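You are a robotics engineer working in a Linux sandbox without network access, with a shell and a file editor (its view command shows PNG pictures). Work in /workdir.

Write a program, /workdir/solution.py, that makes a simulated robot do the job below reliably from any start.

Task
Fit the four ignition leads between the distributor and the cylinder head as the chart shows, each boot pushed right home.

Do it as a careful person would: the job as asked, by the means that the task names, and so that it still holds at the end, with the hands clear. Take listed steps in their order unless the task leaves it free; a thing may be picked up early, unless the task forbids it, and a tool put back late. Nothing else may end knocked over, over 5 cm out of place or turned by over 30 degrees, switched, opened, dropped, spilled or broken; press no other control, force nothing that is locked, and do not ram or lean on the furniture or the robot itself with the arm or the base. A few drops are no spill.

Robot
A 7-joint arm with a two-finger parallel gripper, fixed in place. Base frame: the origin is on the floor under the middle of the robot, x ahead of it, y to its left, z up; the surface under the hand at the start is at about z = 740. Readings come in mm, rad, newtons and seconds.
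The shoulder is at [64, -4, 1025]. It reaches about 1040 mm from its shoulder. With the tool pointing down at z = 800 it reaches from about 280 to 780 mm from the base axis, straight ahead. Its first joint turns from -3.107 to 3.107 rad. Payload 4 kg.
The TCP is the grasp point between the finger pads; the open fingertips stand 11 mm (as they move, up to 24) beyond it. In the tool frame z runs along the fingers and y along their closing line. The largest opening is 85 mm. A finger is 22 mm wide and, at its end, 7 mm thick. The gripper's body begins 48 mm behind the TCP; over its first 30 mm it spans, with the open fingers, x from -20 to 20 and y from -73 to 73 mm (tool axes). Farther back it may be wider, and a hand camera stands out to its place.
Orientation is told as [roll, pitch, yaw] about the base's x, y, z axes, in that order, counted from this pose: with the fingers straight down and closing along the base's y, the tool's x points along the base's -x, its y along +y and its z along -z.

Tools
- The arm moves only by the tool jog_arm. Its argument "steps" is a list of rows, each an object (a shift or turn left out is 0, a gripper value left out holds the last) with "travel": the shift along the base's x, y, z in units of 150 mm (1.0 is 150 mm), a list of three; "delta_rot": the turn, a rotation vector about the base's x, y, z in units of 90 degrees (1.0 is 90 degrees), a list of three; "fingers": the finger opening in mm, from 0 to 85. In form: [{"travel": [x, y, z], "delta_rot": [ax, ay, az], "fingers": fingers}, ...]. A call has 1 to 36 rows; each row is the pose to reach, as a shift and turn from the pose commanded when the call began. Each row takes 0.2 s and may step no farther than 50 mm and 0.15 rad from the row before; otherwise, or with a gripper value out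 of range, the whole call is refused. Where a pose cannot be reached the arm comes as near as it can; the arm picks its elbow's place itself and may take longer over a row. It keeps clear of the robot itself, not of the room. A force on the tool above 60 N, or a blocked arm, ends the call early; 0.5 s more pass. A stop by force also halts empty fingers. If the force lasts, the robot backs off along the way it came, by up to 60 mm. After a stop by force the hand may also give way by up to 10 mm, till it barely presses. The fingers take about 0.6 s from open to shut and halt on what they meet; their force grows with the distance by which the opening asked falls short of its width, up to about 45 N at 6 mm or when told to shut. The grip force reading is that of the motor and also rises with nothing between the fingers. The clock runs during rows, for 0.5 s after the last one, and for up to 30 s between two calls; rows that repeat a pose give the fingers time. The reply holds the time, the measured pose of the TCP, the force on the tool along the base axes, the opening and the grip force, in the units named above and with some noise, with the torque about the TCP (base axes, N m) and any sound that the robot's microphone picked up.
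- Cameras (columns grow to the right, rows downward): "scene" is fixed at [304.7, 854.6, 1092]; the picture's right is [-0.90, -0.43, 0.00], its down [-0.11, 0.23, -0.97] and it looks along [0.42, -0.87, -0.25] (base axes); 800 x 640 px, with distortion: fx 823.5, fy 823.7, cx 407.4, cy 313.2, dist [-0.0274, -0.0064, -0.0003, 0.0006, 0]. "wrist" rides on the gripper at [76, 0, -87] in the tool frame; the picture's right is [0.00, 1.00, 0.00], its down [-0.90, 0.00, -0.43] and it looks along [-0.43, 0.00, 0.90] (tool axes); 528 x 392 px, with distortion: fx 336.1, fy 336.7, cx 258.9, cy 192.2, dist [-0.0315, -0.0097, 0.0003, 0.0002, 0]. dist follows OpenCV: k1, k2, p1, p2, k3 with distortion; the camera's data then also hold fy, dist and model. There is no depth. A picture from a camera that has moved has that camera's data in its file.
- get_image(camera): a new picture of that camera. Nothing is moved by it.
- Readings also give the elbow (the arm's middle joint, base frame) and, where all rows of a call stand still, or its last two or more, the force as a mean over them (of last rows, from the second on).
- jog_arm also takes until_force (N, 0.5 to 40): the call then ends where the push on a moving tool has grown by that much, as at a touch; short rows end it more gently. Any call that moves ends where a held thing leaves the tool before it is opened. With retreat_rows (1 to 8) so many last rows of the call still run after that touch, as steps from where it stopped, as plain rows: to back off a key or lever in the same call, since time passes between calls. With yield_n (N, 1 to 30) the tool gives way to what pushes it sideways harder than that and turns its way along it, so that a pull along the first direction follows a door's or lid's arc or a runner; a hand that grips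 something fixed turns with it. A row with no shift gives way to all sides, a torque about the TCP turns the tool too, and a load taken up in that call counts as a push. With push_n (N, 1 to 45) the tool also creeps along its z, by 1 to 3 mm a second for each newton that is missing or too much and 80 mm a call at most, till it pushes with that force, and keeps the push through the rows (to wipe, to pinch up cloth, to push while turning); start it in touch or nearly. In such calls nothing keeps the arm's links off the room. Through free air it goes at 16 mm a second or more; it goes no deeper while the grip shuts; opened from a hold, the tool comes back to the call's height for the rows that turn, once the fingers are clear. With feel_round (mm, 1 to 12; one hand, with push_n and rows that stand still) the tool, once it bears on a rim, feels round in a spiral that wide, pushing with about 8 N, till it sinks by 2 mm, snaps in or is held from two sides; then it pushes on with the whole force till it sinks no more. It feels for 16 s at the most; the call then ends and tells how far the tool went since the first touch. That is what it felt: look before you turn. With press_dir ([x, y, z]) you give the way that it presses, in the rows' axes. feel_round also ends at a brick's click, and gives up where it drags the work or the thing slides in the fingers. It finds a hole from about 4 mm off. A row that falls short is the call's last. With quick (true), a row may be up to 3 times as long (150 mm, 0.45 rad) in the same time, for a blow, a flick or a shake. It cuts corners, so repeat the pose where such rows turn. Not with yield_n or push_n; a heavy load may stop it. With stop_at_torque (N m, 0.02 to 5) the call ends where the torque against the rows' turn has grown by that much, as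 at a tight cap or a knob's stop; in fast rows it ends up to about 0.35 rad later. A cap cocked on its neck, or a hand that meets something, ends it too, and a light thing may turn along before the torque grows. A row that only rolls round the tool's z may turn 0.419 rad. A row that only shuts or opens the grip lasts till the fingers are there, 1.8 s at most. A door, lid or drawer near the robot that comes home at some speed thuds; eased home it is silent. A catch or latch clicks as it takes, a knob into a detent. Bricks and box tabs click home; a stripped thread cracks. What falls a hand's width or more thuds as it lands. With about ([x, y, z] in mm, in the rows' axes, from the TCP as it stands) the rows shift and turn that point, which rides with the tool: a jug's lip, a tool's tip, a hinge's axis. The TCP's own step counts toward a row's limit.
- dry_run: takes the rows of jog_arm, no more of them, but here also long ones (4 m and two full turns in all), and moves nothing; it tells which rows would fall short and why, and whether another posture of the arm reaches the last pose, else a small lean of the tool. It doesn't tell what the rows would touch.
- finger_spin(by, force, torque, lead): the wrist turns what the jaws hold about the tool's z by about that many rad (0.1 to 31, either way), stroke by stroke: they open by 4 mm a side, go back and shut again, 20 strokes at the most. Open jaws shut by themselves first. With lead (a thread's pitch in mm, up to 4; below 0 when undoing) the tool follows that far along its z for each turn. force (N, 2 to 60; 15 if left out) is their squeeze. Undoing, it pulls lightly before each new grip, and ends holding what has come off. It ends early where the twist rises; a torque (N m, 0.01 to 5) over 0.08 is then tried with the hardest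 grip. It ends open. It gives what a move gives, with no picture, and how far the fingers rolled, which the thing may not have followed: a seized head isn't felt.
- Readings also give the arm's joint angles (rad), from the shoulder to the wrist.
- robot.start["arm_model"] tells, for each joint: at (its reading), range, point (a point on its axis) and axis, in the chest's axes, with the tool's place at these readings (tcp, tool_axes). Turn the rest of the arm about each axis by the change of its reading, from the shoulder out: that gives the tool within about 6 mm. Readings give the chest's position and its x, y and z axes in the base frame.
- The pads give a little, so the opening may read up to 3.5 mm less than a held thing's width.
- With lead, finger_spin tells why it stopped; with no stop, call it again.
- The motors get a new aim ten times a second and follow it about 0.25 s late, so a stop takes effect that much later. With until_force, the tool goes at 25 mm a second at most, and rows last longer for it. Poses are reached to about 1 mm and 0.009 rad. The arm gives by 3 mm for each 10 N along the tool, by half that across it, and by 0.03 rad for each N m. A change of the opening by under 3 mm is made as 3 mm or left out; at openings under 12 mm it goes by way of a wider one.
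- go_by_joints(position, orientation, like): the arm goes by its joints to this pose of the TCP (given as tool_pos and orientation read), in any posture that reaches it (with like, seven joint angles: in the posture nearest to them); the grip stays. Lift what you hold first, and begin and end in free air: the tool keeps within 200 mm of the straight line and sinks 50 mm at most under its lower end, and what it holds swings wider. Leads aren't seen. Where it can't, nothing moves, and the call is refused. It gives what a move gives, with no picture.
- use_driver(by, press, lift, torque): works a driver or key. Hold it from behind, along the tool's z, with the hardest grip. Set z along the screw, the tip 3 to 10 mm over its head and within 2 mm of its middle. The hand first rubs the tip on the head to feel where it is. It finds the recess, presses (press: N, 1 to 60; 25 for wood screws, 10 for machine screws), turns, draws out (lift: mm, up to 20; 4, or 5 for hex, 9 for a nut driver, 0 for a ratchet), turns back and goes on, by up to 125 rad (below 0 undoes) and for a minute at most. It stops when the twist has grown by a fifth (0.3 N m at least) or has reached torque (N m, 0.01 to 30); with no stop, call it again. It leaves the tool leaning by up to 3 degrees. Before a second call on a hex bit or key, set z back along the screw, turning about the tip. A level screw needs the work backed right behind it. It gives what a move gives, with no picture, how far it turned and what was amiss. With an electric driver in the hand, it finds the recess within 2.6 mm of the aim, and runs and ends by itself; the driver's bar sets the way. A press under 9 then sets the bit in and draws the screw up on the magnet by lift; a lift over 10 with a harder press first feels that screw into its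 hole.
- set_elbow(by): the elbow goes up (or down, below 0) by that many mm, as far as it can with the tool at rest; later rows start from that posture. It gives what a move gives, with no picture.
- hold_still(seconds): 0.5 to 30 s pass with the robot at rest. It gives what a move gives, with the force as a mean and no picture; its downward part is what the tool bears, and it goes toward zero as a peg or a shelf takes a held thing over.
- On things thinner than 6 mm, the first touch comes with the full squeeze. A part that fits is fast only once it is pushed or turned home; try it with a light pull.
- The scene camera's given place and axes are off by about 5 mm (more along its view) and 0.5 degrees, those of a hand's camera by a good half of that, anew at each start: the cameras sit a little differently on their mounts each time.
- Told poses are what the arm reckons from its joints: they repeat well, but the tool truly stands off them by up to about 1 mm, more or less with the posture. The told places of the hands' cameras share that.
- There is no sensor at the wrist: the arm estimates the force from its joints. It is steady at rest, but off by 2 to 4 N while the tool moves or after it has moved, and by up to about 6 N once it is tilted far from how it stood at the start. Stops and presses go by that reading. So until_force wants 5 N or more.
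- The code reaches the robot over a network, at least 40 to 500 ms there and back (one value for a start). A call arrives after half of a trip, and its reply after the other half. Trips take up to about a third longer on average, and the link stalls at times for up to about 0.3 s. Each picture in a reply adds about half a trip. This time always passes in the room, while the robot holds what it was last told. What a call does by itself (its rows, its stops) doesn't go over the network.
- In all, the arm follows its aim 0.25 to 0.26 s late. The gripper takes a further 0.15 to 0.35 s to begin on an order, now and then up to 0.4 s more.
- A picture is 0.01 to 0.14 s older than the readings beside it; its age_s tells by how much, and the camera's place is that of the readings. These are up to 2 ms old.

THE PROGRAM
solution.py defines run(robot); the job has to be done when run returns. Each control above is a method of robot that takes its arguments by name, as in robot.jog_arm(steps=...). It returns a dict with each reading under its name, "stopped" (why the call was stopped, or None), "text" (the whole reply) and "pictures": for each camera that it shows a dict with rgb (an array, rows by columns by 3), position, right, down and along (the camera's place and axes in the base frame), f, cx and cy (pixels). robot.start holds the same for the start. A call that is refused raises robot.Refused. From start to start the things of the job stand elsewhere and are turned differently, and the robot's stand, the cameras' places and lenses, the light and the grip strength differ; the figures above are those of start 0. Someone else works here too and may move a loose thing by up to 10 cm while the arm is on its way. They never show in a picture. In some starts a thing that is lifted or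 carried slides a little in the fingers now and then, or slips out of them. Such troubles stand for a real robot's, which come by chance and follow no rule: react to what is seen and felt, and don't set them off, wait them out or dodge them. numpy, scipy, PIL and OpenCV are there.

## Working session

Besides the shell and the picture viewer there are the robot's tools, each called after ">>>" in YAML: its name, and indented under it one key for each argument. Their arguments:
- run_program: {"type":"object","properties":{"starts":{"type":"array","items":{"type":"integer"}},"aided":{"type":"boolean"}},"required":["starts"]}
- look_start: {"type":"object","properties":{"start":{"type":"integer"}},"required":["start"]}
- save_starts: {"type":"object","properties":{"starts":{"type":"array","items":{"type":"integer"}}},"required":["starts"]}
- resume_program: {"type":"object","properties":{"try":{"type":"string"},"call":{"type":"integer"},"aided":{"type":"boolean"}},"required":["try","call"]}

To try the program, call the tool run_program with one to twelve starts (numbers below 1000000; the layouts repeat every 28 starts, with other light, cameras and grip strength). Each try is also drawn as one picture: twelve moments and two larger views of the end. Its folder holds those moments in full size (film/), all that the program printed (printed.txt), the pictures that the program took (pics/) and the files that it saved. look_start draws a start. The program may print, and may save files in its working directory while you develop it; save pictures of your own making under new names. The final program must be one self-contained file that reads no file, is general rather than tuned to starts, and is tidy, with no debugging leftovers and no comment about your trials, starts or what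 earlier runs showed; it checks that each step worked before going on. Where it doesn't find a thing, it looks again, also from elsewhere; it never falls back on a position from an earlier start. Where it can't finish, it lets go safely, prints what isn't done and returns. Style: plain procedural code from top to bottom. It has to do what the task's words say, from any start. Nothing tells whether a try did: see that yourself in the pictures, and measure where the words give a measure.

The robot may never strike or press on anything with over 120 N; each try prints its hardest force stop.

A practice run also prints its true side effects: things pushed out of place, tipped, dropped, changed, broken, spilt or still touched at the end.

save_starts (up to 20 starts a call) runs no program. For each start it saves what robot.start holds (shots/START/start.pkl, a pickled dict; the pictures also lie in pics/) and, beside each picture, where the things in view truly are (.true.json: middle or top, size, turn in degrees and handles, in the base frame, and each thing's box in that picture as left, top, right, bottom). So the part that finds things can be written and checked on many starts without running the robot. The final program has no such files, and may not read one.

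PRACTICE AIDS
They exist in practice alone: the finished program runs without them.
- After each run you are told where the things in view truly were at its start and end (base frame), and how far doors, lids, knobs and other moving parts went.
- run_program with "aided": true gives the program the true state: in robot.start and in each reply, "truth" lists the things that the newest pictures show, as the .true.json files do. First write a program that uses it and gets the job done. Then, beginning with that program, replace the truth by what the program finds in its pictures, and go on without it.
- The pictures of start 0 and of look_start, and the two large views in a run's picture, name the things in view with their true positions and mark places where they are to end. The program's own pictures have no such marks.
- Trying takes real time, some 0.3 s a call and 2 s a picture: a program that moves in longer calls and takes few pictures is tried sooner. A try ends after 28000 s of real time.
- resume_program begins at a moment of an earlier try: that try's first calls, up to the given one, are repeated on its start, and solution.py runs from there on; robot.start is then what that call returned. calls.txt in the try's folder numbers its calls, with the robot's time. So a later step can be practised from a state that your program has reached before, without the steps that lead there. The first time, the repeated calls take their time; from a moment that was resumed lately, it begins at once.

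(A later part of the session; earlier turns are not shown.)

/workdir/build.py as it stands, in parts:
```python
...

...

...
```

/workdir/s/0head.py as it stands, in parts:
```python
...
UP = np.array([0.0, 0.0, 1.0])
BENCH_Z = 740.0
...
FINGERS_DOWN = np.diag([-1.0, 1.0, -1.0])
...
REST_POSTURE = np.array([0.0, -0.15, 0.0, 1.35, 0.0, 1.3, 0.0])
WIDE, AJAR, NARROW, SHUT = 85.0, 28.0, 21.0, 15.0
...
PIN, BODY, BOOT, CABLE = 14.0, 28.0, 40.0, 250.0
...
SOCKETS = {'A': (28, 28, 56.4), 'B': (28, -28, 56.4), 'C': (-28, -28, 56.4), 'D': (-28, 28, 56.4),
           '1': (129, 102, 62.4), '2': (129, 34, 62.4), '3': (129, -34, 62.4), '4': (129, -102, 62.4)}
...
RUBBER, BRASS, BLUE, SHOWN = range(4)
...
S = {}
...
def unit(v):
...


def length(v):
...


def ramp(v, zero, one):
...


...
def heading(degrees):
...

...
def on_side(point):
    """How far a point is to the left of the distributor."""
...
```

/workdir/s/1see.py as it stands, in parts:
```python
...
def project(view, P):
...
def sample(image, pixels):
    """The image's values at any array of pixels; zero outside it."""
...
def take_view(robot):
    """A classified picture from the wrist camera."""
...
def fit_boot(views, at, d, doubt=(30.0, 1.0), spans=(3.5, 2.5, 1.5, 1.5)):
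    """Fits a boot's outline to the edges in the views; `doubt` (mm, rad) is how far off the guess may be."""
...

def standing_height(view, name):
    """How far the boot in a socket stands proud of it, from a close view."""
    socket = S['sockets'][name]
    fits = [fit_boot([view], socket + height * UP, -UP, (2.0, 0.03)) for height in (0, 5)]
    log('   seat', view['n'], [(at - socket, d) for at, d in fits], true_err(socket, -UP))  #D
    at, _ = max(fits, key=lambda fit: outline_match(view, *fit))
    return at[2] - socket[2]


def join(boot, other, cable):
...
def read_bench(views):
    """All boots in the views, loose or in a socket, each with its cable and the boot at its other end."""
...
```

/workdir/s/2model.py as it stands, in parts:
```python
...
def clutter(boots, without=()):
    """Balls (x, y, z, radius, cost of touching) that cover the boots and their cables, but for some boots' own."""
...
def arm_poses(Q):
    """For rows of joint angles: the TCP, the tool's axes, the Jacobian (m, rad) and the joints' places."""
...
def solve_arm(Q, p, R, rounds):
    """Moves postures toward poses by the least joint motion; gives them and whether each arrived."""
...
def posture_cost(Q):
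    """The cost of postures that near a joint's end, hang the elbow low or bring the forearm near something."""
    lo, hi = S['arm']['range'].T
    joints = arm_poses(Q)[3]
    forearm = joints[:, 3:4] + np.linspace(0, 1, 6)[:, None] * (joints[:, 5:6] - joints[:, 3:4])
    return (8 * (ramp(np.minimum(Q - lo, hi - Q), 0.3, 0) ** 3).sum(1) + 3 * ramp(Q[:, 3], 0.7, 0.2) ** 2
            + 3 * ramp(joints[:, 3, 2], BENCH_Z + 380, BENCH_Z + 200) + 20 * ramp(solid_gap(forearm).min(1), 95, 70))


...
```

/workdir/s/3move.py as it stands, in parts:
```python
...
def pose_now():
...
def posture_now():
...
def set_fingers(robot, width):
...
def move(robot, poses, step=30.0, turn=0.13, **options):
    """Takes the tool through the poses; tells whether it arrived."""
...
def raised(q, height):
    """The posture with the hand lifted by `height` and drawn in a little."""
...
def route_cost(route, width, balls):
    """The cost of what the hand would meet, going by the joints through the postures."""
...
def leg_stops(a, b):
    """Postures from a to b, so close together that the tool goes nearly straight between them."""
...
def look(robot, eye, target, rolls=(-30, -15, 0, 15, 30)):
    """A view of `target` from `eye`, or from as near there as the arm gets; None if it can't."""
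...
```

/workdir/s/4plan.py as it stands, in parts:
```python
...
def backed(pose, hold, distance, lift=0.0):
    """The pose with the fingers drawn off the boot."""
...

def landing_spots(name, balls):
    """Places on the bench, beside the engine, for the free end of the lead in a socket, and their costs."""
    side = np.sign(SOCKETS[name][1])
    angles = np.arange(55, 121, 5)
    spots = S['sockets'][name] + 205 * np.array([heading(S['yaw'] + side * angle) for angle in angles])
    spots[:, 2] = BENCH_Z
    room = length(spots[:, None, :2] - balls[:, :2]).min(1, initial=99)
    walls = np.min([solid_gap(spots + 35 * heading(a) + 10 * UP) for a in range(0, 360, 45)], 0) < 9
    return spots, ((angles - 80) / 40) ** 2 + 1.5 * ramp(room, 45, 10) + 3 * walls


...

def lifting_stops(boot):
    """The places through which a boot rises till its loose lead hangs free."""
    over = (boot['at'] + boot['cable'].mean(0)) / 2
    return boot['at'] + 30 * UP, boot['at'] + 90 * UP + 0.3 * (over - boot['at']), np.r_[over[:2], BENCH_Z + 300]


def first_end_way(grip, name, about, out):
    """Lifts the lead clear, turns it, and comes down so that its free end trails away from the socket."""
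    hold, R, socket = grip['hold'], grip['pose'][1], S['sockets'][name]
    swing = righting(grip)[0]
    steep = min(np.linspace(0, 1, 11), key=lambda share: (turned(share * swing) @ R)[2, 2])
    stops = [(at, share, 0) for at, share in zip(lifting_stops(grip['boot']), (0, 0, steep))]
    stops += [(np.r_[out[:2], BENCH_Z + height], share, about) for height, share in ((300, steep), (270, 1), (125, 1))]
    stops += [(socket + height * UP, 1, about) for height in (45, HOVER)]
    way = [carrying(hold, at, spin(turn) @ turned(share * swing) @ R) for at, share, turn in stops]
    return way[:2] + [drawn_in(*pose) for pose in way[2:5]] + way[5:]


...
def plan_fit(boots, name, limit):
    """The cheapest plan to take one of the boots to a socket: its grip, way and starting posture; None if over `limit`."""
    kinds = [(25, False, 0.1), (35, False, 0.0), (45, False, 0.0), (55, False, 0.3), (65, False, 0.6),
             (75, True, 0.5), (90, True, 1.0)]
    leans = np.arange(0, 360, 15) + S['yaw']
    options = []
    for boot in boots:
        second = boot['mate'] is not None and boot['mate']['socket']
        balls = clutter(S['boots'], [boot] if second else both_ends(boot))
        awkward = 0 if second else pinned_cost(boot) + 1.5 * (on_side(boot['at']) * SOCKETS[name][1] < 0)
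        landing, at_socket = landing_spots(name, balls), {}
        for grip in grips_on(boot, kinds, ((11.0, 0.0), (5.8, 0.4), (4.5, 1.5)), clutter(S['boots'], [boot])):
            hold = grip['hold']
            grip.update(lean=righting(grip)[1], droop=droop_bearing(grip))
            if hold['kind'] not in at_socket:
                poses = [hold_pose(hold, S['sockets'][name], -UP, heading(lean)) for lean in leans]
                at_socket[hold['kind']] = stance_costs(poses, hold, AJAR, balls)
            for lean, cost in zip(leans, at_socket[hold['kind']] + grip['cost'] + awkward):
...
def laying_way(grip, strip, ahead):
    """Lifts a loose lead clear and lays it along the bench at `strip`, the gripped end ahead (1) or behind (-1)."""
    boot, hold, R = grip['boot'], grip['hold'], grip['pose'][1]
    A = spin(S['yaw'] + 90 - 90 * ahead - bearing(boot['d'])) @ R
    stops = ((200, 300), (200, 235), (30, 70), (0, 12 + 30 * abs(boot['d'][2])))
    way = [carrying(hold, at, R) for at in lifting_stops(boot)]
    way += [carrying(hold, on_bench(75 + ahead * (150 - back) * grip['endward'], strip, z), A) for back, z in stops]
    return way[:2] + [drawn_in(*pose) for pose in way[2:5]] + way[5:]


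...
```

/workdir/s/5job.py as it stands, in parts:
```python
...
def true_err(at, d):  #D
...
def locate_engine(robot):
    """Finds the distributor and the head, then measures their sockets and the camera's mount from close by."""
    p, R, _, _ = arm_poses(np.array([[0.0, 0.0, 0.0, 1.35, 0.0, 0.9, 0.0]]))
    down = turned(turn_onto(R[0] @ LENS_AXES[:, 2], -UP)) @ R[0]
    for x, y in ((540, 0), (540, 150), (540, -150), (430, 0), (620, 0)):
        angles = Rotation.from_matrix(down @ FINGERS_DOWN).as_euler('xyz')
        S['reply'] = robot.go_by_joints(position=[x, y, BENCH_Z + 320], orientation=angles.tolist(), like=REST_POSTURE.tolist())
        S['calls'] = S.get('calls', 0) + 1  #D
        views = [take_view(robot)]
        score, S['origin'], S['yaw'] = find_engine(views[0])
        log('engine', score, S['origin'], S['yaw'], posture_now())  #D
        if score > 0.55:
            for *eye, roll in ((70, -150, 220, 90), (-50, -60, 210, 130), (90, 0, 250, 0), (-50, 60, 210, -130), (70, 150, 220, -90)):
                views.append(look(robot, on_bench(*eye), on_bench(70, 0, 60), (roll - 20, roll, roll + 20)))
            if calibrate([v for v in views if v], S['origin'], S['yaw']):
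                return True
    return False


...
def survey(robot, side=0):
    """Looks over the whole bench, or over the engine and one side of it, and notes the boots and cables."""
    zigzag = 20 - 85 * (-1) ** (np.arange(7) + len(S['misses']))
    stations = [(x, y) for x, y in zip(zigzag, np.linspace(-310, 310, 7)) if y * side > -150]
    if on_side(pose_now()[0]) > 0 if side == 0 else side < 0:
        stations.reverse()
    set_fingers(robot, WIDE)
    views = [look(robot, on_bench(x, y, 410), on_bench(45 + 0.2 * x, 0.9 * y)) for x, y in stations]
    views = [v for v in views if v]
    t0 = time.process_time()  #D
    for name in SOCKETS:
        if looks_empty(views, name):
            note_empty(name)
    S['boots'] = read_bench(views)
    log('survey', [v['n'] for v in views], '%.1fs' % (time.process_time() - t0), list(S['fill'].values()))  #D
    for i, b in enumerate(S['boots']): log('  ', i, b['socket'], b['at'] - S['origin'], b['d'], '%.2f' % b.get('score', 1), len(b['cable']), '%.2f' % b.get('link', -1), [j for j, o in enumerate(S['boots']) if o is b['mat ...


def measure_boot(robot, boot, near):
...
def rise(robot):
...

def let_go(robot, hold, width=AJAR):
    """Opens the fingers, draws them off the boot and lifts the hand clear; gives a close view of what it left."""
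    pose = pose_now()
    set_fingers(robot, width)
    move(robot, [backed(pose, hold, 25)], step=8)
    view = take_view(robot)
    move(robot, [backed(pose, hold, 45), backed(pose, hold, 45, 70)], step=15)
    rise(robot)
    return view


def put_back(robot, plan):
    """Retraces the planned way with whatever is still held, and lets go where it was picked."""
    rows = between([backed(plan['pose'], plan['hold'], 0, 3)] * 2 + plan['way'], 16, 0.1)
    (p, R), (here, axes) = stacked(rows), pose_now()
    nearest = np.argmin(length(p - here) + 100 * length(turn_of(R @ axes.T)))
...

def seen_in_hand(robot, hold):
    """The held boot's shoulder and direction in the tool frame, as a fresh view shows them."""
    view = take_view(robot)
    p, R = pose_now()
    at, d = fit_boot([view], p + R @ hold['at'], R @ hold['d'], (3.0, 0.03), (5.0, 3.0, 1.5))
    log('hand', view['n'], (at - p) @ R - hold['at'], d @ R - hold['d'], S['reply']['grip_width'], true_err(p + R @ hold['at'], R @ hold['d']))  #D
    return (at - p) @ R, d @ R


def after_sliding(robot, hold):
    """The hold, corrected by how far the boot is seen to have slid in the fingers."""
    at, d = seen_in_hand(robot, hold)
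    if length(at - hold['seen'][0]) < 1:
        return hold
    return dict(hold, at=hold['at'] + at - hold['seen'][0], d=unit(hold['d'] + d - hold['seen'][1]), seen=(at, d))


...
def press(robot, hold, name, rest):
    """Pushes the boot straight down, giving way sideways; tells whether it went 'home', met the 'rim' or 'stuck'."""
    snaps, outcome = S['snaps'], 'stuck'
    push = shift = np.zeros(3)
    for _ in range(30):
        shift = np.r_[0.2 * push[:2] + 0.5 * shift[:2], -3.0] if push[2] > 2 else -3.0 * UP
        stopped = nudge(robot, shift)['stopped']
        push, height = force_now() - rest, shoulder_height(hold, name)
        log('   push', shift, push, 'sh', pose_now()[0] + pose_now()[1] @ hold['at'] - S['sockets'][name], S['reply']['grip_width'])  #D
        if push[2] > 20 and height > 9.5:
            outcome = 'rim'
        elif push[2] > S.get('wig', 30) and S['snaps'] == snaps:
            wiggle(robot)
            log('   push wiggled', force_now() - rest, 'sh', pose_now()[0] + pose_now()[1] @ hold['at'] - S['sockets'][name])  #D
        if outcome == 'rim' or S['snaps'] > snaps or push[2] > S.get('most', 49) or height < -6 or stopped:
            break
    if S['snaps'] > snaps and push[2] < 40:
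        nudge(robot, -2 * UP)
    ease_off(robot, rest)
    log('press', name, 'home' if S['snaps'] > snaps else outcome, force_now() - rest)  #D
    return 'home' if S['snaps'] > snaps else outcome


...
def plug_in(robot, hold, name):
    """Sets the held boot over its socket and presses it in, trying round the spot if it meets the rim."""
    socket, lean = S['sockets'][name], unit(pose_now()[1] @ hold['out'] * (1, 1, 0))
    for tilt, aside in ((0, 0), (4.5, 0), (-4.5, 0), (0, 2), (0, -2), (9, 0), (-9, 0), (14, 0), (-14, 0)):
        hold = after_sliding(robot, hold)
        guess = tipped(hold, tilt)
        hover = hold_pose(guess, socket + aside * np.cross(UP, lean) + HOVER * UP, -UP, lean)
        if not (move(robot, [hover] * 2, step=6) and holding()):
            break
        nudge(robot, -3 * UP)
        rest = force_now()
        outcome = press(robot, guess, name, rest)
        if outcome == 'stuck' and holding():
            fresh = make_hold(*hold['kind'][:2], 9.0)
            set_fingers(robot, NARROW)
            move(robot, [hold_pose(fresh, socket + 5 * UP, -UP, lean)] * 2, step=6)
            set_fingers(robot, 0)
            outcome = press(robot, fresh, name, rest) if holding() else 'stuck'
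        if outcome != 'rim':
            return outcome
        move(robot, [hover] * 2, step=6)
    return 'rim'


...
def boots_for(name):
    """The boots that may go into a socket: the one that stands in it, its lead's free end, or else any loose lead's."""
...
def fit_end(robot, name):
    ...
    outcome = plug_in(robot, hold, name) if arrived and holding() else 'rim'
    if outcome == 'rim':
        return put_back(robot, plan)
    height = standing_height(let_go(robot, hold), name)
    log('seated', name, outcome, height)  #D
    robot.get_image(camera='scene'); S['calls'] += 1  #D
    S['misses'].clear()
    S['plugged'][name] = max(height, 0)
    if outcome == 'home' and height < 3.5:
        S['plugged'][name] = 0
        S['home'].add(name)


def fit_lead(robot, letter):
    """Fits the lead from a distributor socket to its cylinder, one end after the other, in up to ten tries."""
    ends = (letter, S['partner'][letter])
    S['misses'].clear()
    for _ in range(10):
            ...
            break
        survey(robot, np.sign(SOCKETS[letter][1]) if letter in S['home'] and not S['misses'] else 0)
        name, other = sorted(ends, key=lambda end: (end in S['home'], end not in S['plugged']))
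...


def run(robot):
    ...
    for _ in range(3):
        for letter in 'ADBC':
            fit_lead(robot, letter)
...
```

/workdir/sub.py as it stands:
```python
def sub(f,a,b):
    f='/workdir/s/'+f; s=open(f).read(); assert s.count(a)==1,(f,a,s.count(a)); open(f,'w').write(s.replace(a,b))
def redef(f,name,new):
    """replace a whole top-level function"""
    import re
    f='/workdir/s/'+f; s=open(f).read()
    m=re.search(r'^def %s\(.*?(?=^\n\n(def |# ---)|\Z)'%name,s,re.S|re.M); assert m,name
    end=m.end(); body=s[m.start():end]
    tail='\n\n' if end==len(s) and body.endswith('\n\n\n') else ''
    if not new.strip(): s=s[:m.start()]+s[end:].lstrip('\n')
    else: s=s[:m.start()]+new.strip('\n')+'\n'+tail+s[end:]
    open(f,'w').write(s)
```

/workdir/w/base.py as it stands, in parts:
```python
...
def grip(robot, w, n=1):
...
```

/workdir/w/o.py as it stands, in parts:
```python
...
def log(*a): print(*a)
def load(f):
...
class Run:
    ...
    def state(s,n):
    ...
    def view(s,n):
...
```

View /workdir/runs/016_start7/film.png

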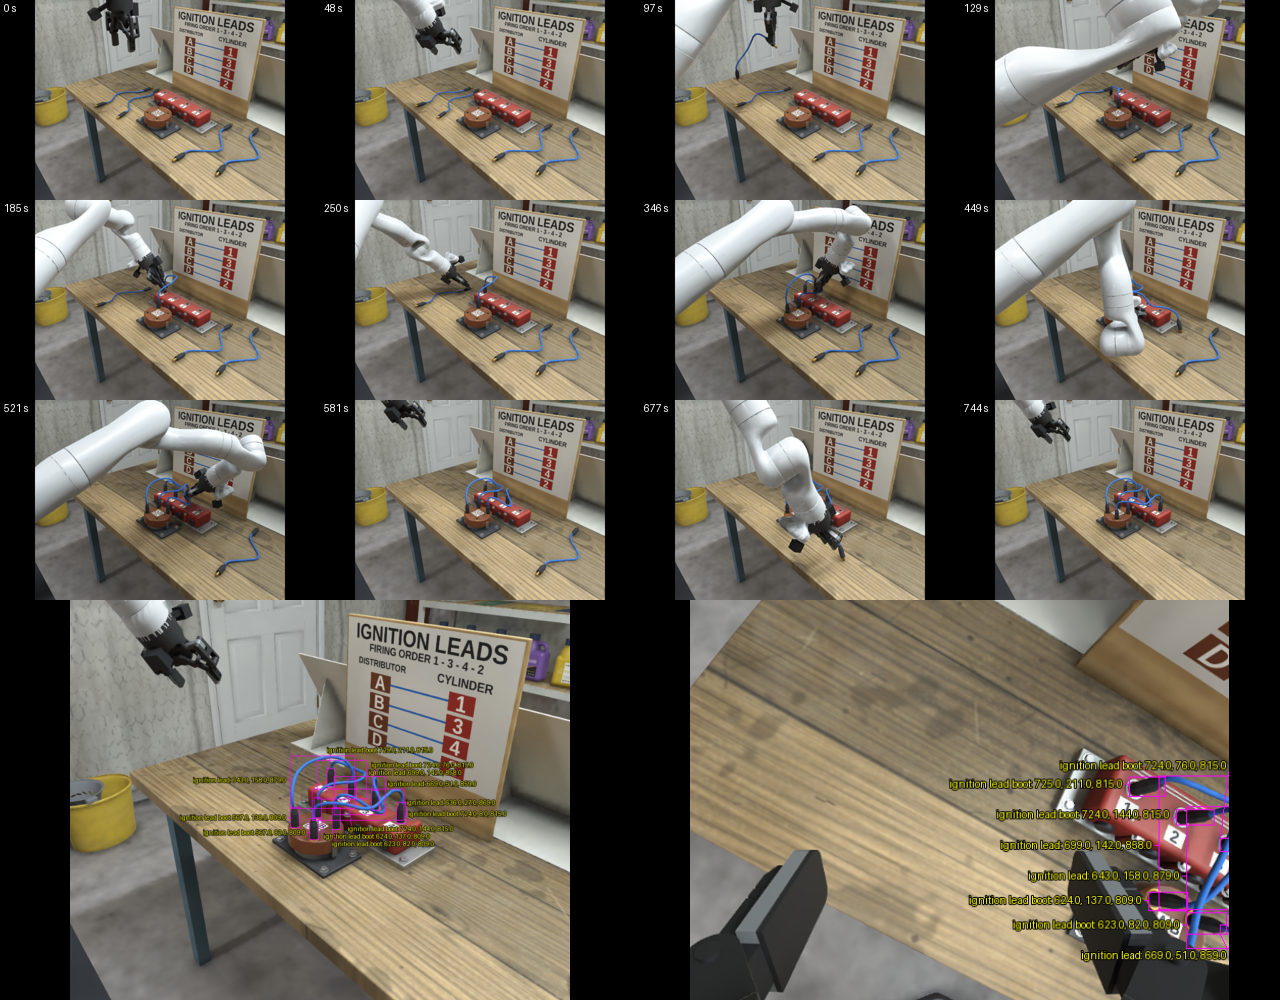

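```bash
cd /workdir && python3 w/sm.py 016; sed -i "s/01\[56\]\*/016*/" w/t6.py && python3 w/t6.py | tail -3
```

```text
016_start1 922.0 s 4 fitted | A@31 k35/6=1 RIM 18N short4@79 | 1@94 k35/11=0 27N | D@158 k75f/6=1 RIM RIM RIM RIM RIM 32N h1.5 | 2@268 k35/11=2 RIM RIM 41N | B@361 k75f/6=2 RIM 31N | 3@433 k45/11=0 19N | C@489 k65/6=3 20N h1.4 refused@532 refused@532 refused@532 refused@532 refused@532 noview | 4@541 k55/11=1 20N
016_start3 741.2 s 4 fitted | A@26 k35/6=1 25N | 1@76 k35/11=0 24N | D@134 k55/6=2 16N | 2@187 k35/11=3 29N | B@248 k55/6=3 slid1.4 26N | 3@307 k35/11=0 21N | C@366 k55/6=3 16N | 4@416 k35/11=0 30N
016_start4 798.5 s 4 fitted | A@31 k45/6=1 23N | 1@86 k35/11=0 20N | D@144 k75f/6=1 23N | 2@201 k35/11=6 28N short8@241 short21@243 | B@260 k75f/6=2 21N h2.8 | 3@313 k35/11=0 27N | C@375 k90f/6=3 24N h1.4 | 4@428 k45/11=0 27N
016_start5 843.8 s 4 fitted | A@29 k35/6=1 25N | 1@84 k35/11=0 24N | D@142 k75f/6=1 28N | 2@195 k35/11=6 28N short7@235 short24@237 | B@256 k75f/6=2 21N h2.7 | 3@309 k35/11=0 26N | C@368 k90f/6=3 29N | 4@422 k45/11=0 29N
016_start6 757.3 s 4 fitted | A@29 k35/6=1 29N | 1@87 k35/11=0 24N | D@148 k75f/6=2 23N | 2@198 k25/11=4 27N h1.6 | B@258 k75f/6=3 20N | 3@312 k35/11=0 30N | C@376 k65/6=2 refused@388 | C@404 k75f/6=3 27N refused@443 | 4@455 k35/11=1 21N
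016_start7 743.4 s 4 fitted | A@29 k45/6=1 26N | 1@84 k35/11=0 20N | D@141 k45/6=1 22N | 2@194 k25/6=7 28N short9@234 <stopped in row 7: the arm was blocked; t@236> refused@236 route0@238 GBJSTOP@239 route1@239 | B@254 k75f/6=3 25N | 3@307 k45/11=0 25N | C@363 k75f/6=4 30N refused@404 h2.2 | 4@416 k35/11=1 24N
016_start8 773.0 s 4 fitted | A@26 k35/6=1 RIM 42N | 1@108 k35/11=0 26N | D@167 k45/6=1 RIM 23N | 2@232 k35/11=6 24N short9@271 short5@273 | B@290 k75f/6=2 27N | 3@345 k35/11=0 28N | C@407 k75f/6=3 27N | 4@462 k35/11=0 33N
016_start13 848.8 s 4 fitted | A@31 k35/6=1 31N | 1@84 k35/11=0 22N | D@144 k75f/6=1 32N | 2@196 k25/11=4 30N | B@257 k75f/6=2 24N | 3@310 k45/11=0 28N | C@370 k65/6=3 28N refused@412 refused@412 refused@412 refused@412 refused@412 noview | 4@421 k35/11=1 24N
016_start18 701.9 s 4 fitted | A@29 k35/6=2 22N | 1@82 k35/11=0 28N | D@140 k75f/6=1 26N refused@187 refused@187 refused@187 refused@187 | 2@193 k35/11=2 24N | B@251 k55/6=2 20N refused@293 | 3@303 k35/11=0 25N | C@361 k55/6=2 23N refused@400 refused@400 refused@400 refused@400 refused@400 noview | 4@409 k45/11=0 19N
016_start19 900.6 s 4 fitted | A@31 k35/6=1 24N | 1@84 k35/11=0 24N | D@141 k75f/6=2 route1@148 28N h3.1 | 2@200 k25/11=3 23N | B@256 k65/6=3 slid1.9 25N | 3@311 k35/11=0 22N | C@368 k65/6=3 29N h5.0 | C@425 k35/11=0 | C@448 k25/11=2 <pop@466> 20N h1.9 | 4@500 k25/11=0 23N
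016_start20 767.2 s 4 fitted | A@29 k35/6=1 20N | 1@83 k35/11=0 26N | D@143 k75f/6=2 24N | 2@198 k25/11=3 25N | B@259 k75f/6=3 20N h2.6 | 3@311 k35/11=0 26N | C@371 k75f/6=2 22N h3.1 | 4@421 k35/11=1 20N
016_start22 990.3 s 4 fitted | A@28 k35/6=1 22N | 1@83 k35/11=0 26N | D@149 k75f/6=2 RIM RIM RIM RIM RIM 33N | 2@267 k35/11=5 24N | B@325 k75f/6=3 24N | 3@382 k45/11=0 21N | C@441 k75f/6=3 RIM 23N | 4@506 k45/11=3 22N
```

View /workdir/w/a.png

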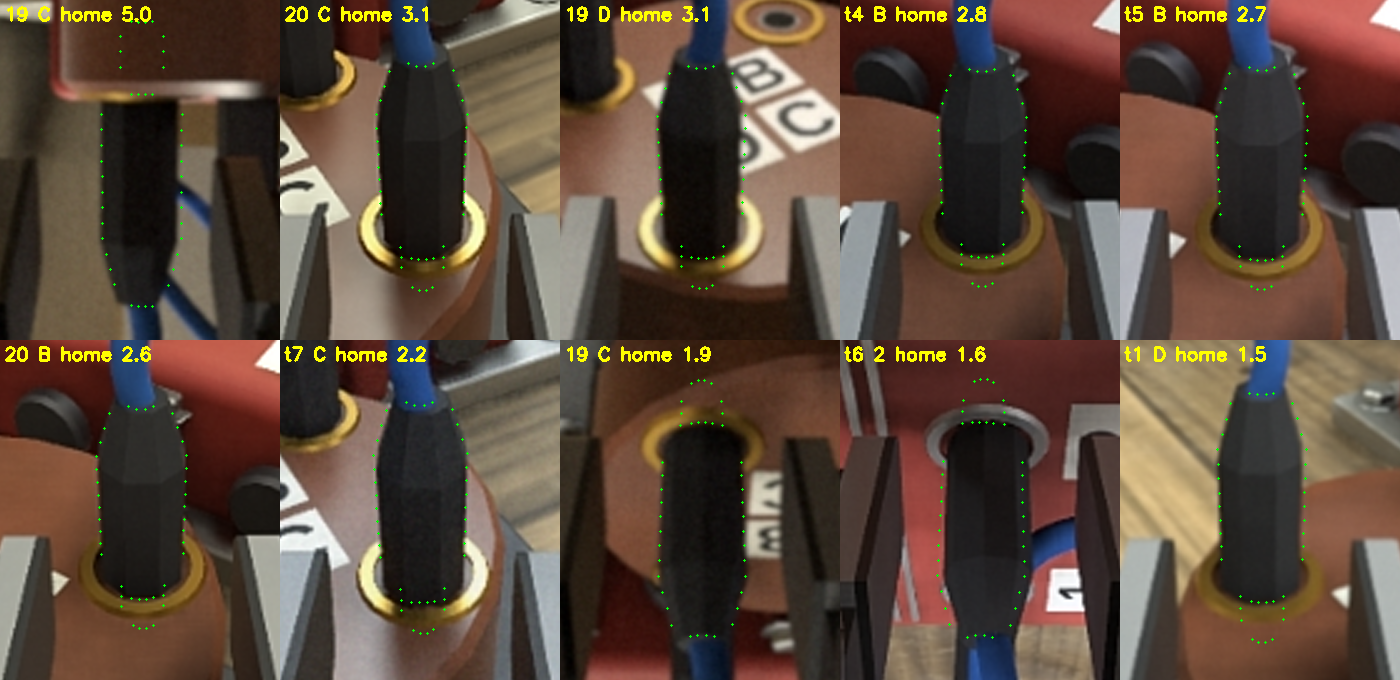

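```bash
cd /workdir && cat > w/t7.py <<'E'
exec(open('/workdir/w/o.py').read())
data=pickle.load(open('/tmp/seat.pkl','rb'))
def sh(view,name):
    heights=np.arange(-3,14,0.25)
    socket=S['sockets'][name]
    near=unit((view['position']-socket)*(1,1,0))
    side=np.cross(UP,near)
    line=socket+BOOT*UP+2.7*near+heights[:,None,None]*UP+np.array([-1,0,1.])[:,None]*side
    m=sample(view['maps'],project(view,line)).mean(1)
    step=np.cumsum(m[:,RUBBER]-m[:,BLUE])
    return heights[np.argmax(step)]
for off in (0,5):
    out=[]
    for v,name,oc,h,st,run in data:
        S.update(st); S['sockets']={k:p-off*UP for k,p in st['sockets'].items()}
        out.append(sh(v,name))
    out=np.array(out); print(off,np.sort(out))
E
python3 w/t7.py
```

```text
0 [-1.75 -1.25 -1.25 -1.25 -1.   -1.   -1.   -1.   -1.   -1.   -1.   -1.   -1.   -1.   -1.   -1.   -1.   -1.   -1.   -1.   -1.   -0.75 -0.75 -0.75 -0.75 -0.75 -0.75 -0.75 -0.75 -0.75 -0.75 -0.75 -0.75
 -0.75 -0.75 -0.75 -0.75 -0.75 -0.75 -0.5  -0.5  -0.5  -0.5  -0.5  -0.5  -0.5  -0.5  -0.5  -0.5  -0.5  -0.5  -0.5  -0.5  -0.5  -0.5  -0.5  -0.5  -0.5  -0.5  -0.5  -0.25 -0.25 -0.25 -0.25 -0.25 -0.25
 -0.25 -0.25 -0.25 -0.25 -0.25 -0.25 -0.25 -0.25  0.    0.    0.    0.    0.    0.    0.    0.    0.    0.    0.25  0.25  0.25  0.25  0.25  0.25  0.25  0.25  0.25  0.5   0.5   0.5   1.  ]
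5 [3.25 3.75 3.75 3.75 4.   4.   4.   4.   4.   4.   4.   4.   4.   4.   4.   4.   4.   4.   4.   4.   4.   4.25 4.25 4.25 4.25 4.25 4.25 4.25 4.25 4.25 4.25 4.25 4.25 4.25 4.25 4.25 4.25 4.25 4.25
 4.5  4.5  4.5  4.5  4.5  4.5  4.5  4.5  4.5  4.5  4.5  4.5  4.5  4.5  4.5  4.5  4.5  4.5  4.5  4.5  4.5  4.75 4.75 4.75 4.75 4.75 4.75 4.75 4.75 4.75 4.75 4.75 4.75 4.75 4.75 5.   5.   5.   5.
 5.   5.   5.   5.   5.   5.   5.25 5.25 5.25 5.25 5.25 5.25 5.25 5.25 5.25 5.5  5.5  5.5  6.  ]
```

```bash
cd /workdir && grep -h -A8 "refused" runs/016_start{6,13,18,7}/log.txt | grep -E "Refused" | cut -c1-330 | sort | uniq | head -30; python3 - <<'E'
exec(open('/workdir/w/o.py').read())
r=Run('016_start1'); r.state(5); print(S['arm']['range'])
E
```

```text
Refused: it found no way there; nothing moved
[[-3.05  3.05]
 [-2.2   2.2 ]
 [-3.05  3.05]
 [ 0.03  2.53]
 [-3.05  3.05]
 [-2.04  2.04]
 [-3.05  3.05]]
```

```bash
cd /workdir && grep -h -A1 "^Refused" runs/016_start*/log.txt | grep "\[" | cut -c1-200; python3 - <<'E'
exec(open('/workdir/w/o.py').read())
Q=[]
for d in glob.glob('/workdir/runs/016*'):
    r=Run(d.split('/')[-1])
    Q+=[m['reply']['joint angles'] for m in r.meta[1:]]
r.state(3)
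Q=np.array(Q); p,R,_,J=arm_poses(Q)
print(len(Q)); k=np.argsort(J[:,5,0])[:14]
for i in k: print(Q[i],J[i,3],J[i,5],p[i])
E
```

```text
 [-1.68  0.4  -0.72  2.39 -1.27  0.93 -0.55] [-1.34 -0.45 -1.3   2.14 -0.52  0.49  0.02]
 [-1.68  0.4  -0.72  2.39 -1.27  0.93 -0.55] [-1.32 -0.45 -1.25  2.17 -0.62  0.49  0.14]
 [-1.68  0.4  -0.72  2.39 -1.27  0.93 -0.55] [-1.37 -0.54 -1.31  2.12 -0.51  0.56 -0.28]
 [-1.68  0.4  -0.72  2.39 -1.27  0.93 -0.55] [-1.36 -0.55 -1.26  2.15 -0.59  0.55 -0.18]
 [-1.68  0.4  -0.72  2.39 -1.27  0.93 -0.55] [-1.34 -0.56 -1.2   2.19 -0.72  0.55 -0.03]
 [-1.58  0.38 -0.59  2.4  -1.29  0.99 -0.52] [-1.32 -0.41 -1.32  2.14 -0.42  0.47 -0.08]
 [-1.58  0.38 -0.59  2.4  -1.29  0.99 -0.52] [-1.3  -0.41 -1.27  2.17 -0.51  0.45  0.02]
 [-1.58  0.38 -0.59  2.4  -1.29  0.99 -0.52] [-1.28 -0.41 -1.22  2.2  -0.6   0.44  0.13]
 [-1.58  0.38 -0.59  2.4  -1.29  0.99 -0.52] [-1.33 -0.5  -1.29  2.15 -0.49  0.52 -0.28]
 [-1.58  0.38 -0.59  2.4  -1.29  0.99 -0.52] [-1.31 -0.51 -1.22  2.19 -0.6   0.5  -0.15]
 [-0.75  0.41 -0.52  1.49 -0.11  1.08  0.84] [-0.95 -0.37 -0.88  2.29 -0.35  0.44 -0.01]
 [-0.75  0.41 -0.52  1.49 -0.11  1.08  0.84] [-0.95 -0.37 -0.88  2.29 -0.36  0.44  0.01]
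 [-0.75  0.41 -0.52  1.49 -0.11  1.08  0.84] [-0.95 -0.36 -0.87  2.29 -0.37  0.43  0.02]
 [-0.75  0.41 -0.52  1.49 -0.11  1.08  0.84] [-0.95 -0.36 -0.87  2.3  -0.38  0.43  0.03]
 [-0.66 -0.02 -0.14  2.25 -0.58  0.8  -0.56] [-0.72 -0.29 -0.77  2.29 -0.    0.41 -0.38]
 [-1.41  0.21 -0.21  2.28 -1.03  1.15 -0.71] [-1.16 -0.48 -1.09  2.21 -0.34  0.55 -0.34]
 [-1.41  0.21 -0.21  2.28 -1.03  1.15 -0.71] [-1.16 -0.48 -1.09  2.22 -0.34  0.54 -0.33]
 [-1.41  0.21 -0.21  2.28 -1.03  1.15 -0.71] [-1.16 -0.48 -1.09  2.22 -0.35  0.53 -0.32]
 [-1.41  0.21 -0.21  2.28 -1.03  1.15 -0.71] [-1.16 -0.47 -1.09  2.23 -0.35  0.53 -0.32]
 [-1.41  0.21 -0.21  2.28 -1.03  1.15 -0.71] [-1.16 -0.46 -1.08  2.23 -0.35  0.52 -0.31]
 [0.03 0.11 0.24 1.26 0.67 0.5  0.17] [ 0.05  0.37  0.48  1.17  1.35 -0.29  0.33]
 [ 1.7   1.32  1.15  2.28 -1.51 -0.21 -0.13] [ 1.92  1.02  1.44  2.38 -1.93 -0.27  0.62]
 [-0.01  1.36  0.41  0.1  -0.86  1.9  -1.36] [ 0.   -0.15  0.    1.35  0.    1.3   0.  ]
 [ 1.76  1.46  1.3   2.29 -1.28 -0.01 -0.38] [ 1.94  1.37  1.76  2.38 -1.08  0.25 -0.22]
1358
[-1.29  0.81 -0.3   2.32 -1.5   0.74 -0.06] [ 138.84 -293.97 1315.38] [ 209.25 -267.45 1010.04] [ 427.89 -141.19  831.02]
[ 0.9   1.15 -0.25  2.11 -1.53 -1.56 -0.11] [ 301.76  298.09 1197.34] [218.48 309.17 894.29] [478.91 159.16 820.4 ]
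[-1.25  0.79 -0.35  2.32 -1.57  0.71 -0.07] [ 147.76 -285.39 1321.33] [ 227.97 -255.22 1018.75] [ 448.09 -128.44  841.94]
[ 0.52  1.11 -0.59  2.32  1.77  1.7  -0.08] [ 389.83  179.18 1215.06] [230.23 242.94 951.71] [474.97 103.36 823.62]
[-0.14  0.23 -1.25  2.05 -2.08 -1.03  1.46] [ 149.47  -22.47 1435.48] [ 231.75  234.91 1274.63] [ 425.72  211.65 1034.57]
[-1.27  1.04 -0.46  2.35 -1.82  0.76  0.31] [ 161.48 -346.49 1240.96] [ 235.44 -229.01  958.79] [478.27 -89.96 826.54]
[-1.33  1.07 -0.55  2.34 -1.82  0.68  0.33] [ 140.62 -359.65 1227.88] [ 236.28 -230.79  957.44] [478.62 -90.02 826.14]
[-0.3  -0.22 -0.48  2.29  0.37  0.45 -0.78] [ -31.56   21.71 1434.96] [ 237.43   60.29 1276.68] [ 425.62   18.98 1034.47]
[-0.3  -0.22 -0.48  2.29  0.37  0.45 -0.78] [ -31.54   21.71 1434.97] [ 237.84   59.94 1277.27] [ 426.46   18.48 1035.42]
[-0.55 -0.25 -0.66  2.29  0.19  0.42 -0.58] [ -35.02   49.74 1431.74] [ 237.91   59.49 1275.82] [ 425.86   16.74 1033.67]
[ 0.84  1.09 -0.24  2.14 -1.48 -1.52 -0.06] [ 312.18  272.95 1222.22] [240.47 296.24 916.92] [499.   146.67 835.79]
[-1.    0.25  0.08  1.81 -0.72  0.76  0.98] [ 112.35  -91.15 1432.26] [ 248.   -333.99 1285.55] [ 427.05 -377.23 1036.83]
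[-0.78  0.25  0.35  1.81 -0.81  0.81  1.05] [ 132.47  -79.5  1431.62] [ 248.2  -333.02 1285.92] [ 427.24 -376.76 1037.28]
[-1.03  0.25  0.03  1.81 -0.7   0.74  0.96] [ 108.17  -91.69 1432.65] [ 248.47 -331.97 1286.1 ] [ 427.25 -377.47 1037.59]
```

```bash
cd /workdir && python3 - <<'E'
exec(open('/workdir/w/o.py').read())
r=Run('016_start1'); r.state(5)
Q=np.array([[-1.34,-0.45,-1.3,2.14,-0.52,0.49,0.02],[-1.34,-0.56,-1.2,2.19,-0.72,0.55,-0.03],[-0.95,-0.37,-0.88,2.29,-0.35,0.44,-0.01],[-0.72,-0.29,-0.77,2.29,-0.,0.41,-0.38],[-1.16,-0.48,-1.09,2.21,-0.34,0.55,-0.34],[0.03,0.11,0.24,1.26,0.67,0.5,0.17],[0.05,0.37,0.48,1.17,1.35,-0.29,0.33],[1.7,1.32,1.15,2.28,-1.51,-0.21,-0.13],[1.92,1.02,1.44,2.38,-1.93,-0.27,0.62],[1.94,1.37,1.76,2.38,-1.08,0.25,-0.22]])
p,R,_,J=arm_poses(Q)
for i in range(len(Q)): print(Q[i],J[i,3],J[i,5],p[i])
Q=[]
for d in glob.glob('/workdir/runs/016*'):
    r=Run(d.split('/')[-1])
    Q+=[m['reply']['joint angles'] for m in r.meta[1:]]
Q=np.array(Q); p,R,_,J=arm_poses(Q)
print(len(Q)); k=np.argsort(Q[:,1])[:14]
for i in k: print(Q[i],J[i,3],J[i,5],p[i])
E
```

```text
[-1.34 -0.45 -1.3   2.14 -0.52  0.49  0.02] [   7.08  181.35 1400.87] [ 287.38  111.85 1276.49] [ 478.03   67.98 1036.66]
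[-1.34 -0.56 -1.2   2.19 -0.72  0.55 -0.03] [  -1.48  220.41 1378.01] [ 272.14  109.75 1269.61] [ 462.38   58.05 1031.01]
[-0.95 -0.37 -0.88  2.29 -0.35  0.44 -0.01] [ -37.43  123.11 1415.18] [ 236.84   60.23 1274.85] [ 425.45   17.5  1033.21]
[-0.72 -0.29 -0.77  2.29 -0.    0.41 -0.38] [ -38.39   76.85 1426.59] [ 236.85   60.73 1275.42] [ 426.21   17.47 1034.46]
[-1.16 -0.48 -1.09  2.21 -0.34  0.55 -0.34] [ -27.67  179.31 1395.27] [ 254.09  100.32 1280.22] [ 429.74   28.31 1035.78]
[0.03 0.11 0.24 1.26 0.67 0.5  0.17] [ 107.83   -4.01 1442.72] [ 410.72  -59.78 1506.11] [ 674.69 -211.13 1449.52]
[ 0.05  0.37  0.48  1.17  1.35 -0.29  0.33] [ 214.99    1.78 1415.9 ] [ 507.51 -111.76 1436.19] [ 814.49 -142.42 1460.88]
[ 1.7   1.32  1.15  2.28 -1.51 -0.21 -0.13] [  16.32  406.87 1123.48] [252.03 263.54 972.61] [511.58 116.87 889.48]
[ 1.92  1.02  1.44  2.38 -1.93 -0.27  0.62] [ -53.57  343.8  1239.51] [ 207.99  252.11 1091.05] [ 468.    103.73 1012.5 ]
[ 1.94  1.37  1.76  2.38 -1.08  0.25 -0.22] [ -77.2   390.42 1102.48] [ 205.66  253.57 1090.91] [ 466.5   107.41 1010.98]
1358
[-0.55 -0.25 -0.66  2.29  0.19  0.42 -0.58] [ -35.03   49.87 1431.6 ] [ 237.91   59.61 1275.79] [ 425.84   17.07 1033.59]
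[ 0.33 -0.22  0.54  2.28 -0.43  0.52  1.09] [ -22.48  -35.08 1435.83] [ 250.34  -64.46 1282.3 ] [ 428.68   -4.94 1036.45]
[ 0.3  -0.22  0.51  2.28 -0.44  0.52  1.1 ] [ -22.08  -32.14 1436.15] [ 249.86  -62.59 1281.26] [ 427.84   -3.82 1034.96]
[-0.3  -0.22 -0.48  2.29  0.37  0.45 -0.78] [ -31.55   21.83 1434.83] [ 237.85   60.06 1277.25] [ 426.44   18.8  1035.34]
[-0.3  -0.22 -0.48  2.29  0.37  0.45 -0.78] [ -31.56   21.83 1434.83] [ 237.44   60.41 1276.66] [ 425.6    19.3  1034.38]
[ 0.31 -0.22  0.51  2.27 -0.42  0.53  1.07] [ -21.19  -32.13 1436.32] [ 251.86  -62.38 1283.37] [ 428.46   -4.3  1035.93]
[-1.14 -0.18 -0.63  2.25 -0.89  0.76  1.61] [  21.4    67.51 1438.27] [ 252.2   -73.11 1277.57] [ 429.16  -10.1  1031.6 ]
[-0.11 -0.13  0.4   2.23 -0.18  0.41  0.12] [   5.92   -0.06 1441.99] [ 250.41 -117.53 1282.95] [ 428.25 -174.92 1036.23]
[-0.11 -0.13  0.4   2.23 -0.17  0.41  0.1 ] [   6.33   -0.1  1442.05] [ 250.88 -117.11 1282.77] [ 427.9  -175.65 1035.72]
[-0.17 -0.13  0.34  2.23 -0.18  0.41  0.1 ] [   6.92    3.18 1442.11] [ 250.81 -115.39 1282.96] [ 427.59 -175.13 1036.04]
[ 0.5  -0.13  0.46  2.25  0.14  0.33 -0.14] [  17.22  -30.38 1442.2 ] [ 281.99   -0.77 1275.19] [ 476.49    9.21 1034.65]
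[-0.25 -0.13  0.27  2.22 -0.22  0.41  0.15] [   9.01    7.34 1442.31] [ 250.74 -116.44 1283.83] [ 427.71 -175.45 1036.87]
[-0.28 -0.12  0.24  2.23 -0.24  0.41  0.17] [  10.71    8.65 1442.49] [ 251.1  -115.6  1282.36] [ 428.34 -174.32 1035.53]
[-0.36 -0.12  0.17  2.22 -0.27  0.42  0.2 ] [  13.12   11.9  1442.68] [ 251.62 -117.08 1283.47] [ 428.08 -175.52 1036.01]
```

```bash
cd /workdir && cp -r s s_bak2 && cat > /tmp/e1.py <<'E'
exec(open('sub.py').read())
redef('1see.py','standing_height','''
def standing_height(view, name):
    """How far the boot in a socket stands proud of it, by where its cable begins in a close view."""
    heights = np.arange(-3, 14, 0.25)
    near = unit((view['position'] - S['sockets'][name]) * (1, 1, 0))
    seated = S['sockets'][name] + (BOOT - 0.5) * UP + 2.7 * near + np.outer((-1, 0, 1), np.cross(UP, near))
    m = sample(view['maps'], project(view, seated + heights[:, None, None] * UP)).mean(1)
    return heights[np.argmax(np.cumsum(m[:, RUBBER] - m[:, BLUE]))]
''')
sub('5job.py',"height < 3.5:","height < 3:")
sub('5job.py',"S.get('wig', 30)","30")
sub('5job.py',"S.get('most', 49)","49")
sub('5job.py',"push[2] > 20 and height > 9.5","push[2] > 18 and height > 9.5")
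sub('5job.py',"((0, 0), (4.5, 0), (-4.5, 0), (0, 2), (0, -2), (9, 0), (-9, 0), (14, 0), (-14, 0))","((0, 0), (4.5, 0), (-4.5, 0), (9, 0), (0, 2), (0, -2), (14, 0), (-9, 0), (-14, 0))")
redef('5job.py','seen_in_hand','''
def seen_in_hand(robot, hold):
    """The held boot's shoulder and direction in the tool frame; its tilt shows only from the cable's side."""
    view = take_view(robot)
    p, R = pose_now()
    doubt = (3.0, 0.3 if hold['kind'][1] else 0.03)
    at, d = fit_boot([view], p + R @ hold['at'], R @ hold['d'], doubt, (5.0, 3.0, 2.5, 1.5, 1.5))
    log('hand', view['n'], (at - p) @ R - hold['at'], d @ R - hold['d'], S['reply']['grip_width'], true_err(p + R @ hold['at'], R @ hold['d']))  #D
    return (at - p) @ R, d @ R
''')
sub('5job.py',"if length(at - hold['seen'][0]) < 1:","if length(at - hold['seen'][0]) < 1 and length(d - hold['seen'][1]) < 0.035:")
sub('2model.py','''    return (8 * (ramp(np.minimum(Q - lo, hi - Q), 0.3, 0) ** 3).sum(1) + 3 * ramp(Q[:, 3], 0.7, 0.2) ** 2
            + 3 * ramp(joints''','''    return (8 * (ramp(np.minimum(Q - lo, hi - Q), 0.3, 0) ** 3).sum(1)
            + 3 * ramp(Q[:, 1], -0.15, -0.3) + 3 * ramp(Q[:, 3], 0.7, 0.2) ** 2
            + 3 * ramp(joints''')
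sub('2model.py',"near a joint's end, hang the elbow low or bring the forearm near something.","near a joint's end, put the elbow low or behind, or the forearm near something.")
redef('3move.py','travel','''
def go_to(robot, q):
    """Goes to a posture by the joints; tells whether the arm arrived."""
    p, R, _, _ = arm_poses(q[None])
    angles = Rotation.from_matrix(R[0] @ FINGERS_DOWN).as_euler('xyz')
    try:
        S['reply'] = robot.go_by_joints(position=p[0].tolist(), orientation=angles.tolist(), like=q.tolist())
        S['calls'] = S.get('calls', 0) + 1  #D
    except robot.Refused:
        log('   refused', posture_now(), q)  #D
        return False
    if np.abs(posture_now() - q).max() > 0.1 or S['reply']['stopped']: log('   gbj off', posture_now(), q, S['reply']['stopped'])  #D
    return not S['reply']['stopped']


def best_route(start, goal, direct):
    """The postures through which the empty hand meets least; by way of the rest posture unless it may go `direct`."""
    routes = [[start, goal]] + [[start, raised(start, h), raised(goal, h), goal] for h in (60, 140)] if direct else []
    routes += [[start, REST_POSTURE, goal], [start, raised(start, 140), REST_POSTURE, raised(goal, 140), goal]]
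    width = WIDE if S['reply']['grip_width'] > AJAR + 5 else AJAR
    balls, costs = clutter(S['boots']), []
    for route in routes:
        costs.append(route_cost(route, width, balls))
        if costs[-1] == 0:
            break
    if len(costs) > 1: log('   routes', np.array(costs))  #D
    return routes[np.argmin(costs)]


def travel(robot, goal):
    """Takes the empty hand to a posture, clear of everything; tells whether it arrived."""
    for direct in (True, False):
        route = best_route(posture_now(), goal, direct)
        if all(go_to(robot, q) for a, b in zip(route, route[1:]) for q in leg_stops(a, b)):
            return True
        if S['reply']['stopped']:
            break
    return False
''')
sub('5job.py','''        angles = Rotation.from_matrix(down @ FINGERS_DOWN).as_euler('xyz')
        S['reply'] = robot.go_by_joints(position=[x, y, BENCH_Z + 320], orientation=angles.tolist(), like=REST_POSTURE.tolist())
        S['calls'] = S.get('calls', 0) + 1  #D
''','''        go_to(robot, solve_arm(REST_POSTURE[None], np.array([x, y, BENCH_Z + 320]), down, 20)[0][0])
''')
# free side
sub('4plan.py','''def landing_spots(name, balls):''','''def free_side(name):
    """The side (1 is left) where a socket's lead rests between its two fittings; leads go in from left to right."""
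    return 1 if '1' in (name, S['partner'][name]) else -1


def landing_spots(name, balls):''')
sub('4plan.py','''    side = np.sign(SOCKETS[name][1])
''','')
sub('4plan.py',"heading(S['yaw'] + side * angle)","heading(S['yaw'] + free_side(name) * angle)")
sub('4plan.py',"on_side(boot['at']) * SOCKETS[name][1] < 0","on_side(boot['at']) * free_side(name) < 0")
redef('4plan.py','lifting_stops','''
def lifting_stops(boot, side):
    """The places through which a boot rises till its lead hangs free; higher if it has to cross the engine to `side`."""
    over = (boot['at'] + boot['cable'].mean(0)) / 2
    top = np.r_[over[:2], BENCH_Z + (300 if on_side(over) * side > 0 else 420)]
    return boot['at'] + 30 * UP, boot['at'] + 90 * UP + 0.3 * (over - boot['at']), top
''')
sub('4plan.py','''    stops = [(at, share, 0) for at, share in zip(lifting_stops(grip['boot']), (0, 0, steep))]
    stops += [(np.r_[out[:2], BENCH_Z + height], share, about) for height, share in ((300, steep), (270, 1), (125, 1))]
''','''    lift = lifting_stops(grip['boot'], free_side(name))
    stops = [(at, share, 0) for at, share in zip(lift, (0, 0, steep))] + [(np.r_[out[:2], lift[-1][2]], steep, about)]
    stops += [(np.r_[out[:2], BENCH_Z + height], 1, about) for height in (270, 125)]
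''')
sub('4plan.py',"lifting_stops(boot)]","lifting_stops(boot, strip)]")
sub('5job.py',"np.sign(SOCKETS[letter][1]) if","free_side(letter) if")
sub('5job.py',"for letter in 'ADBC':","for letter in sorted(chart, key=chart.get):")
E
python3 /tmp/e1.py && python3 build.py && cat > w/t8.py <<'E'
exec(open('/workdir/w/o.py').read())
import re
for run in sys.argv[2:]:
    r=Run('016_start'+run); txt=open(r.dir+'/log.txt').read()
    sv=re.findall(r'survey \[([\d, ]+)\](?:(?!survey).)*?===== (\w)',txt,re.S)
    for ns,name in sv:
        if name in sys.argv[1]:
            views=[r.view(int(n)) for n in ns.split(',')]
            S['boots']=read_bench(views); print(run,end=' ')
            plan=plan_fit(boots_for(name),name,16)
E
python3 w/t8.py D 1 4 5 7 8 13 | cut -c1-220
```

```text
1537 lines
1 plan D 797 10 ('kind (75, True, 5.8) w 28 grip 0.90 static 1.30 carry 0.00 strain 0.17 about -55 swing [559. -77. 740.] lean 120', array([ 475.4 , -203.6 ,  747.33]), array([-0.2 ,  0.8 ,  0.36,  1.39, -0.17,  1.22,  0
4 plan D 648 3 ('kind (35, False, 5.8) w 28 grip 0.40 static 0.80 carry 0.00 strain 0.09 about 71 swing [526. -91. 740.] lean 75', array([ 846.86, -348.92,  747.1 ]), array([-0.73,  1.09, -0.17,  1.21, -1.42,  0.47,  1.9
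5 plan D 726 3 ('kind (35, False, 5.8) w 28 grip 0.40 static 0.81 carry 0.00 strain 0.23 about 78 swing [526. -90. 740.] lean 75', array([ 834.05, -251.99,  747.57]), array([-0.04,  1.07,  0.75,  1.58, -2.2 ,  0.86,  2.0
7 plan D 985 7 ('kind (35, False, 5.8) w 28 grip 0.40 static 0.80 carry 0.00 strain 0.11 about 69 swing [526.  60. 740.] lean 75', array([ 852.91, -170.44,  748.15]), array([ 0.02,  1.06,  0.74,  1.55, -2.12,  0.89,  2.0
8 plan D 899 8 ('kind (75, True, 5.8) w 28 grip 0.90 static 1.29 carry 0.00 strain 0.03 about -55 swing [609. -27. 740.] lean 120', array([ 529.37, -135.95,  747.24]), array([-0.22,  0.86,  0.06,  1.22, -0.  ,  1.32,  0.
13 plan D 818 1 ('kind (35, False, 5.8) w 28 grip 0.40 static 0.91 carry 0.00 strain 0.10 about 73 swing [476. -90. 740.] lean 75', array([ 785.14, -295.16,  747.68]), array([-0.33,  0.98,  0.5 ,  1.59, -2.01,  0.87,  2.
```

```bash
cd /workdir && cat > /tmp/e2.py <<'E'
exec(open('sub.py').read())
redef('5job.py','let_go','''
def let_go(robot, hold, width=AJAR):
    """Opens the fingers and takes the hand off by a way on which no cable catches it; gives a view of what it left."""
    pose = pose_now()
    set_fingers(robot, width)
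    move(robot, [backed(pose, hold, 25)], step=8)
    view = take_view(robot)
    p, R = backed(pose, hold, 45)
    for way_out in (UP, -R[:, 2], R @ hold['back']):
        move(robot, [(p, R)], step=15)
        if move(robot, [(p + 70 * way_out, R)], step=15, until_force=8):
            break
    rise(robot)
    return view
''')
sub('5job.py','''    views = [v for v in views if v]
    t0 =''','''    views = [v for v in views if v]
    if len(views) < 2:
        return False
    t0 =''')
sub('5job.py','''if o is b['mate']], true_err(b['at'], b['d']))  #D
''','''if o is b['mate']], true_err(b['at'], b['d']))  #D
    return True
''')
sub('5job.py','"""Looks over the whole bench, or over the engine and one side of it, and notes the boots and cables."""','"""Notes the boots and cables on the whole bench, or on the engine and one side; tells whether it could look."""')
sub('5job.py','''        survey(robot, free_side(letter) if letter in S['home'] and not S['misses'] else 0)
''','''        if not survey(robot, free_side(letter) if letter in S['home'] and not S['misses'] else 0):
            continue
''')
E
python3 /tmp/e2.py && python3 build.py
```

```text
1545 lines
```

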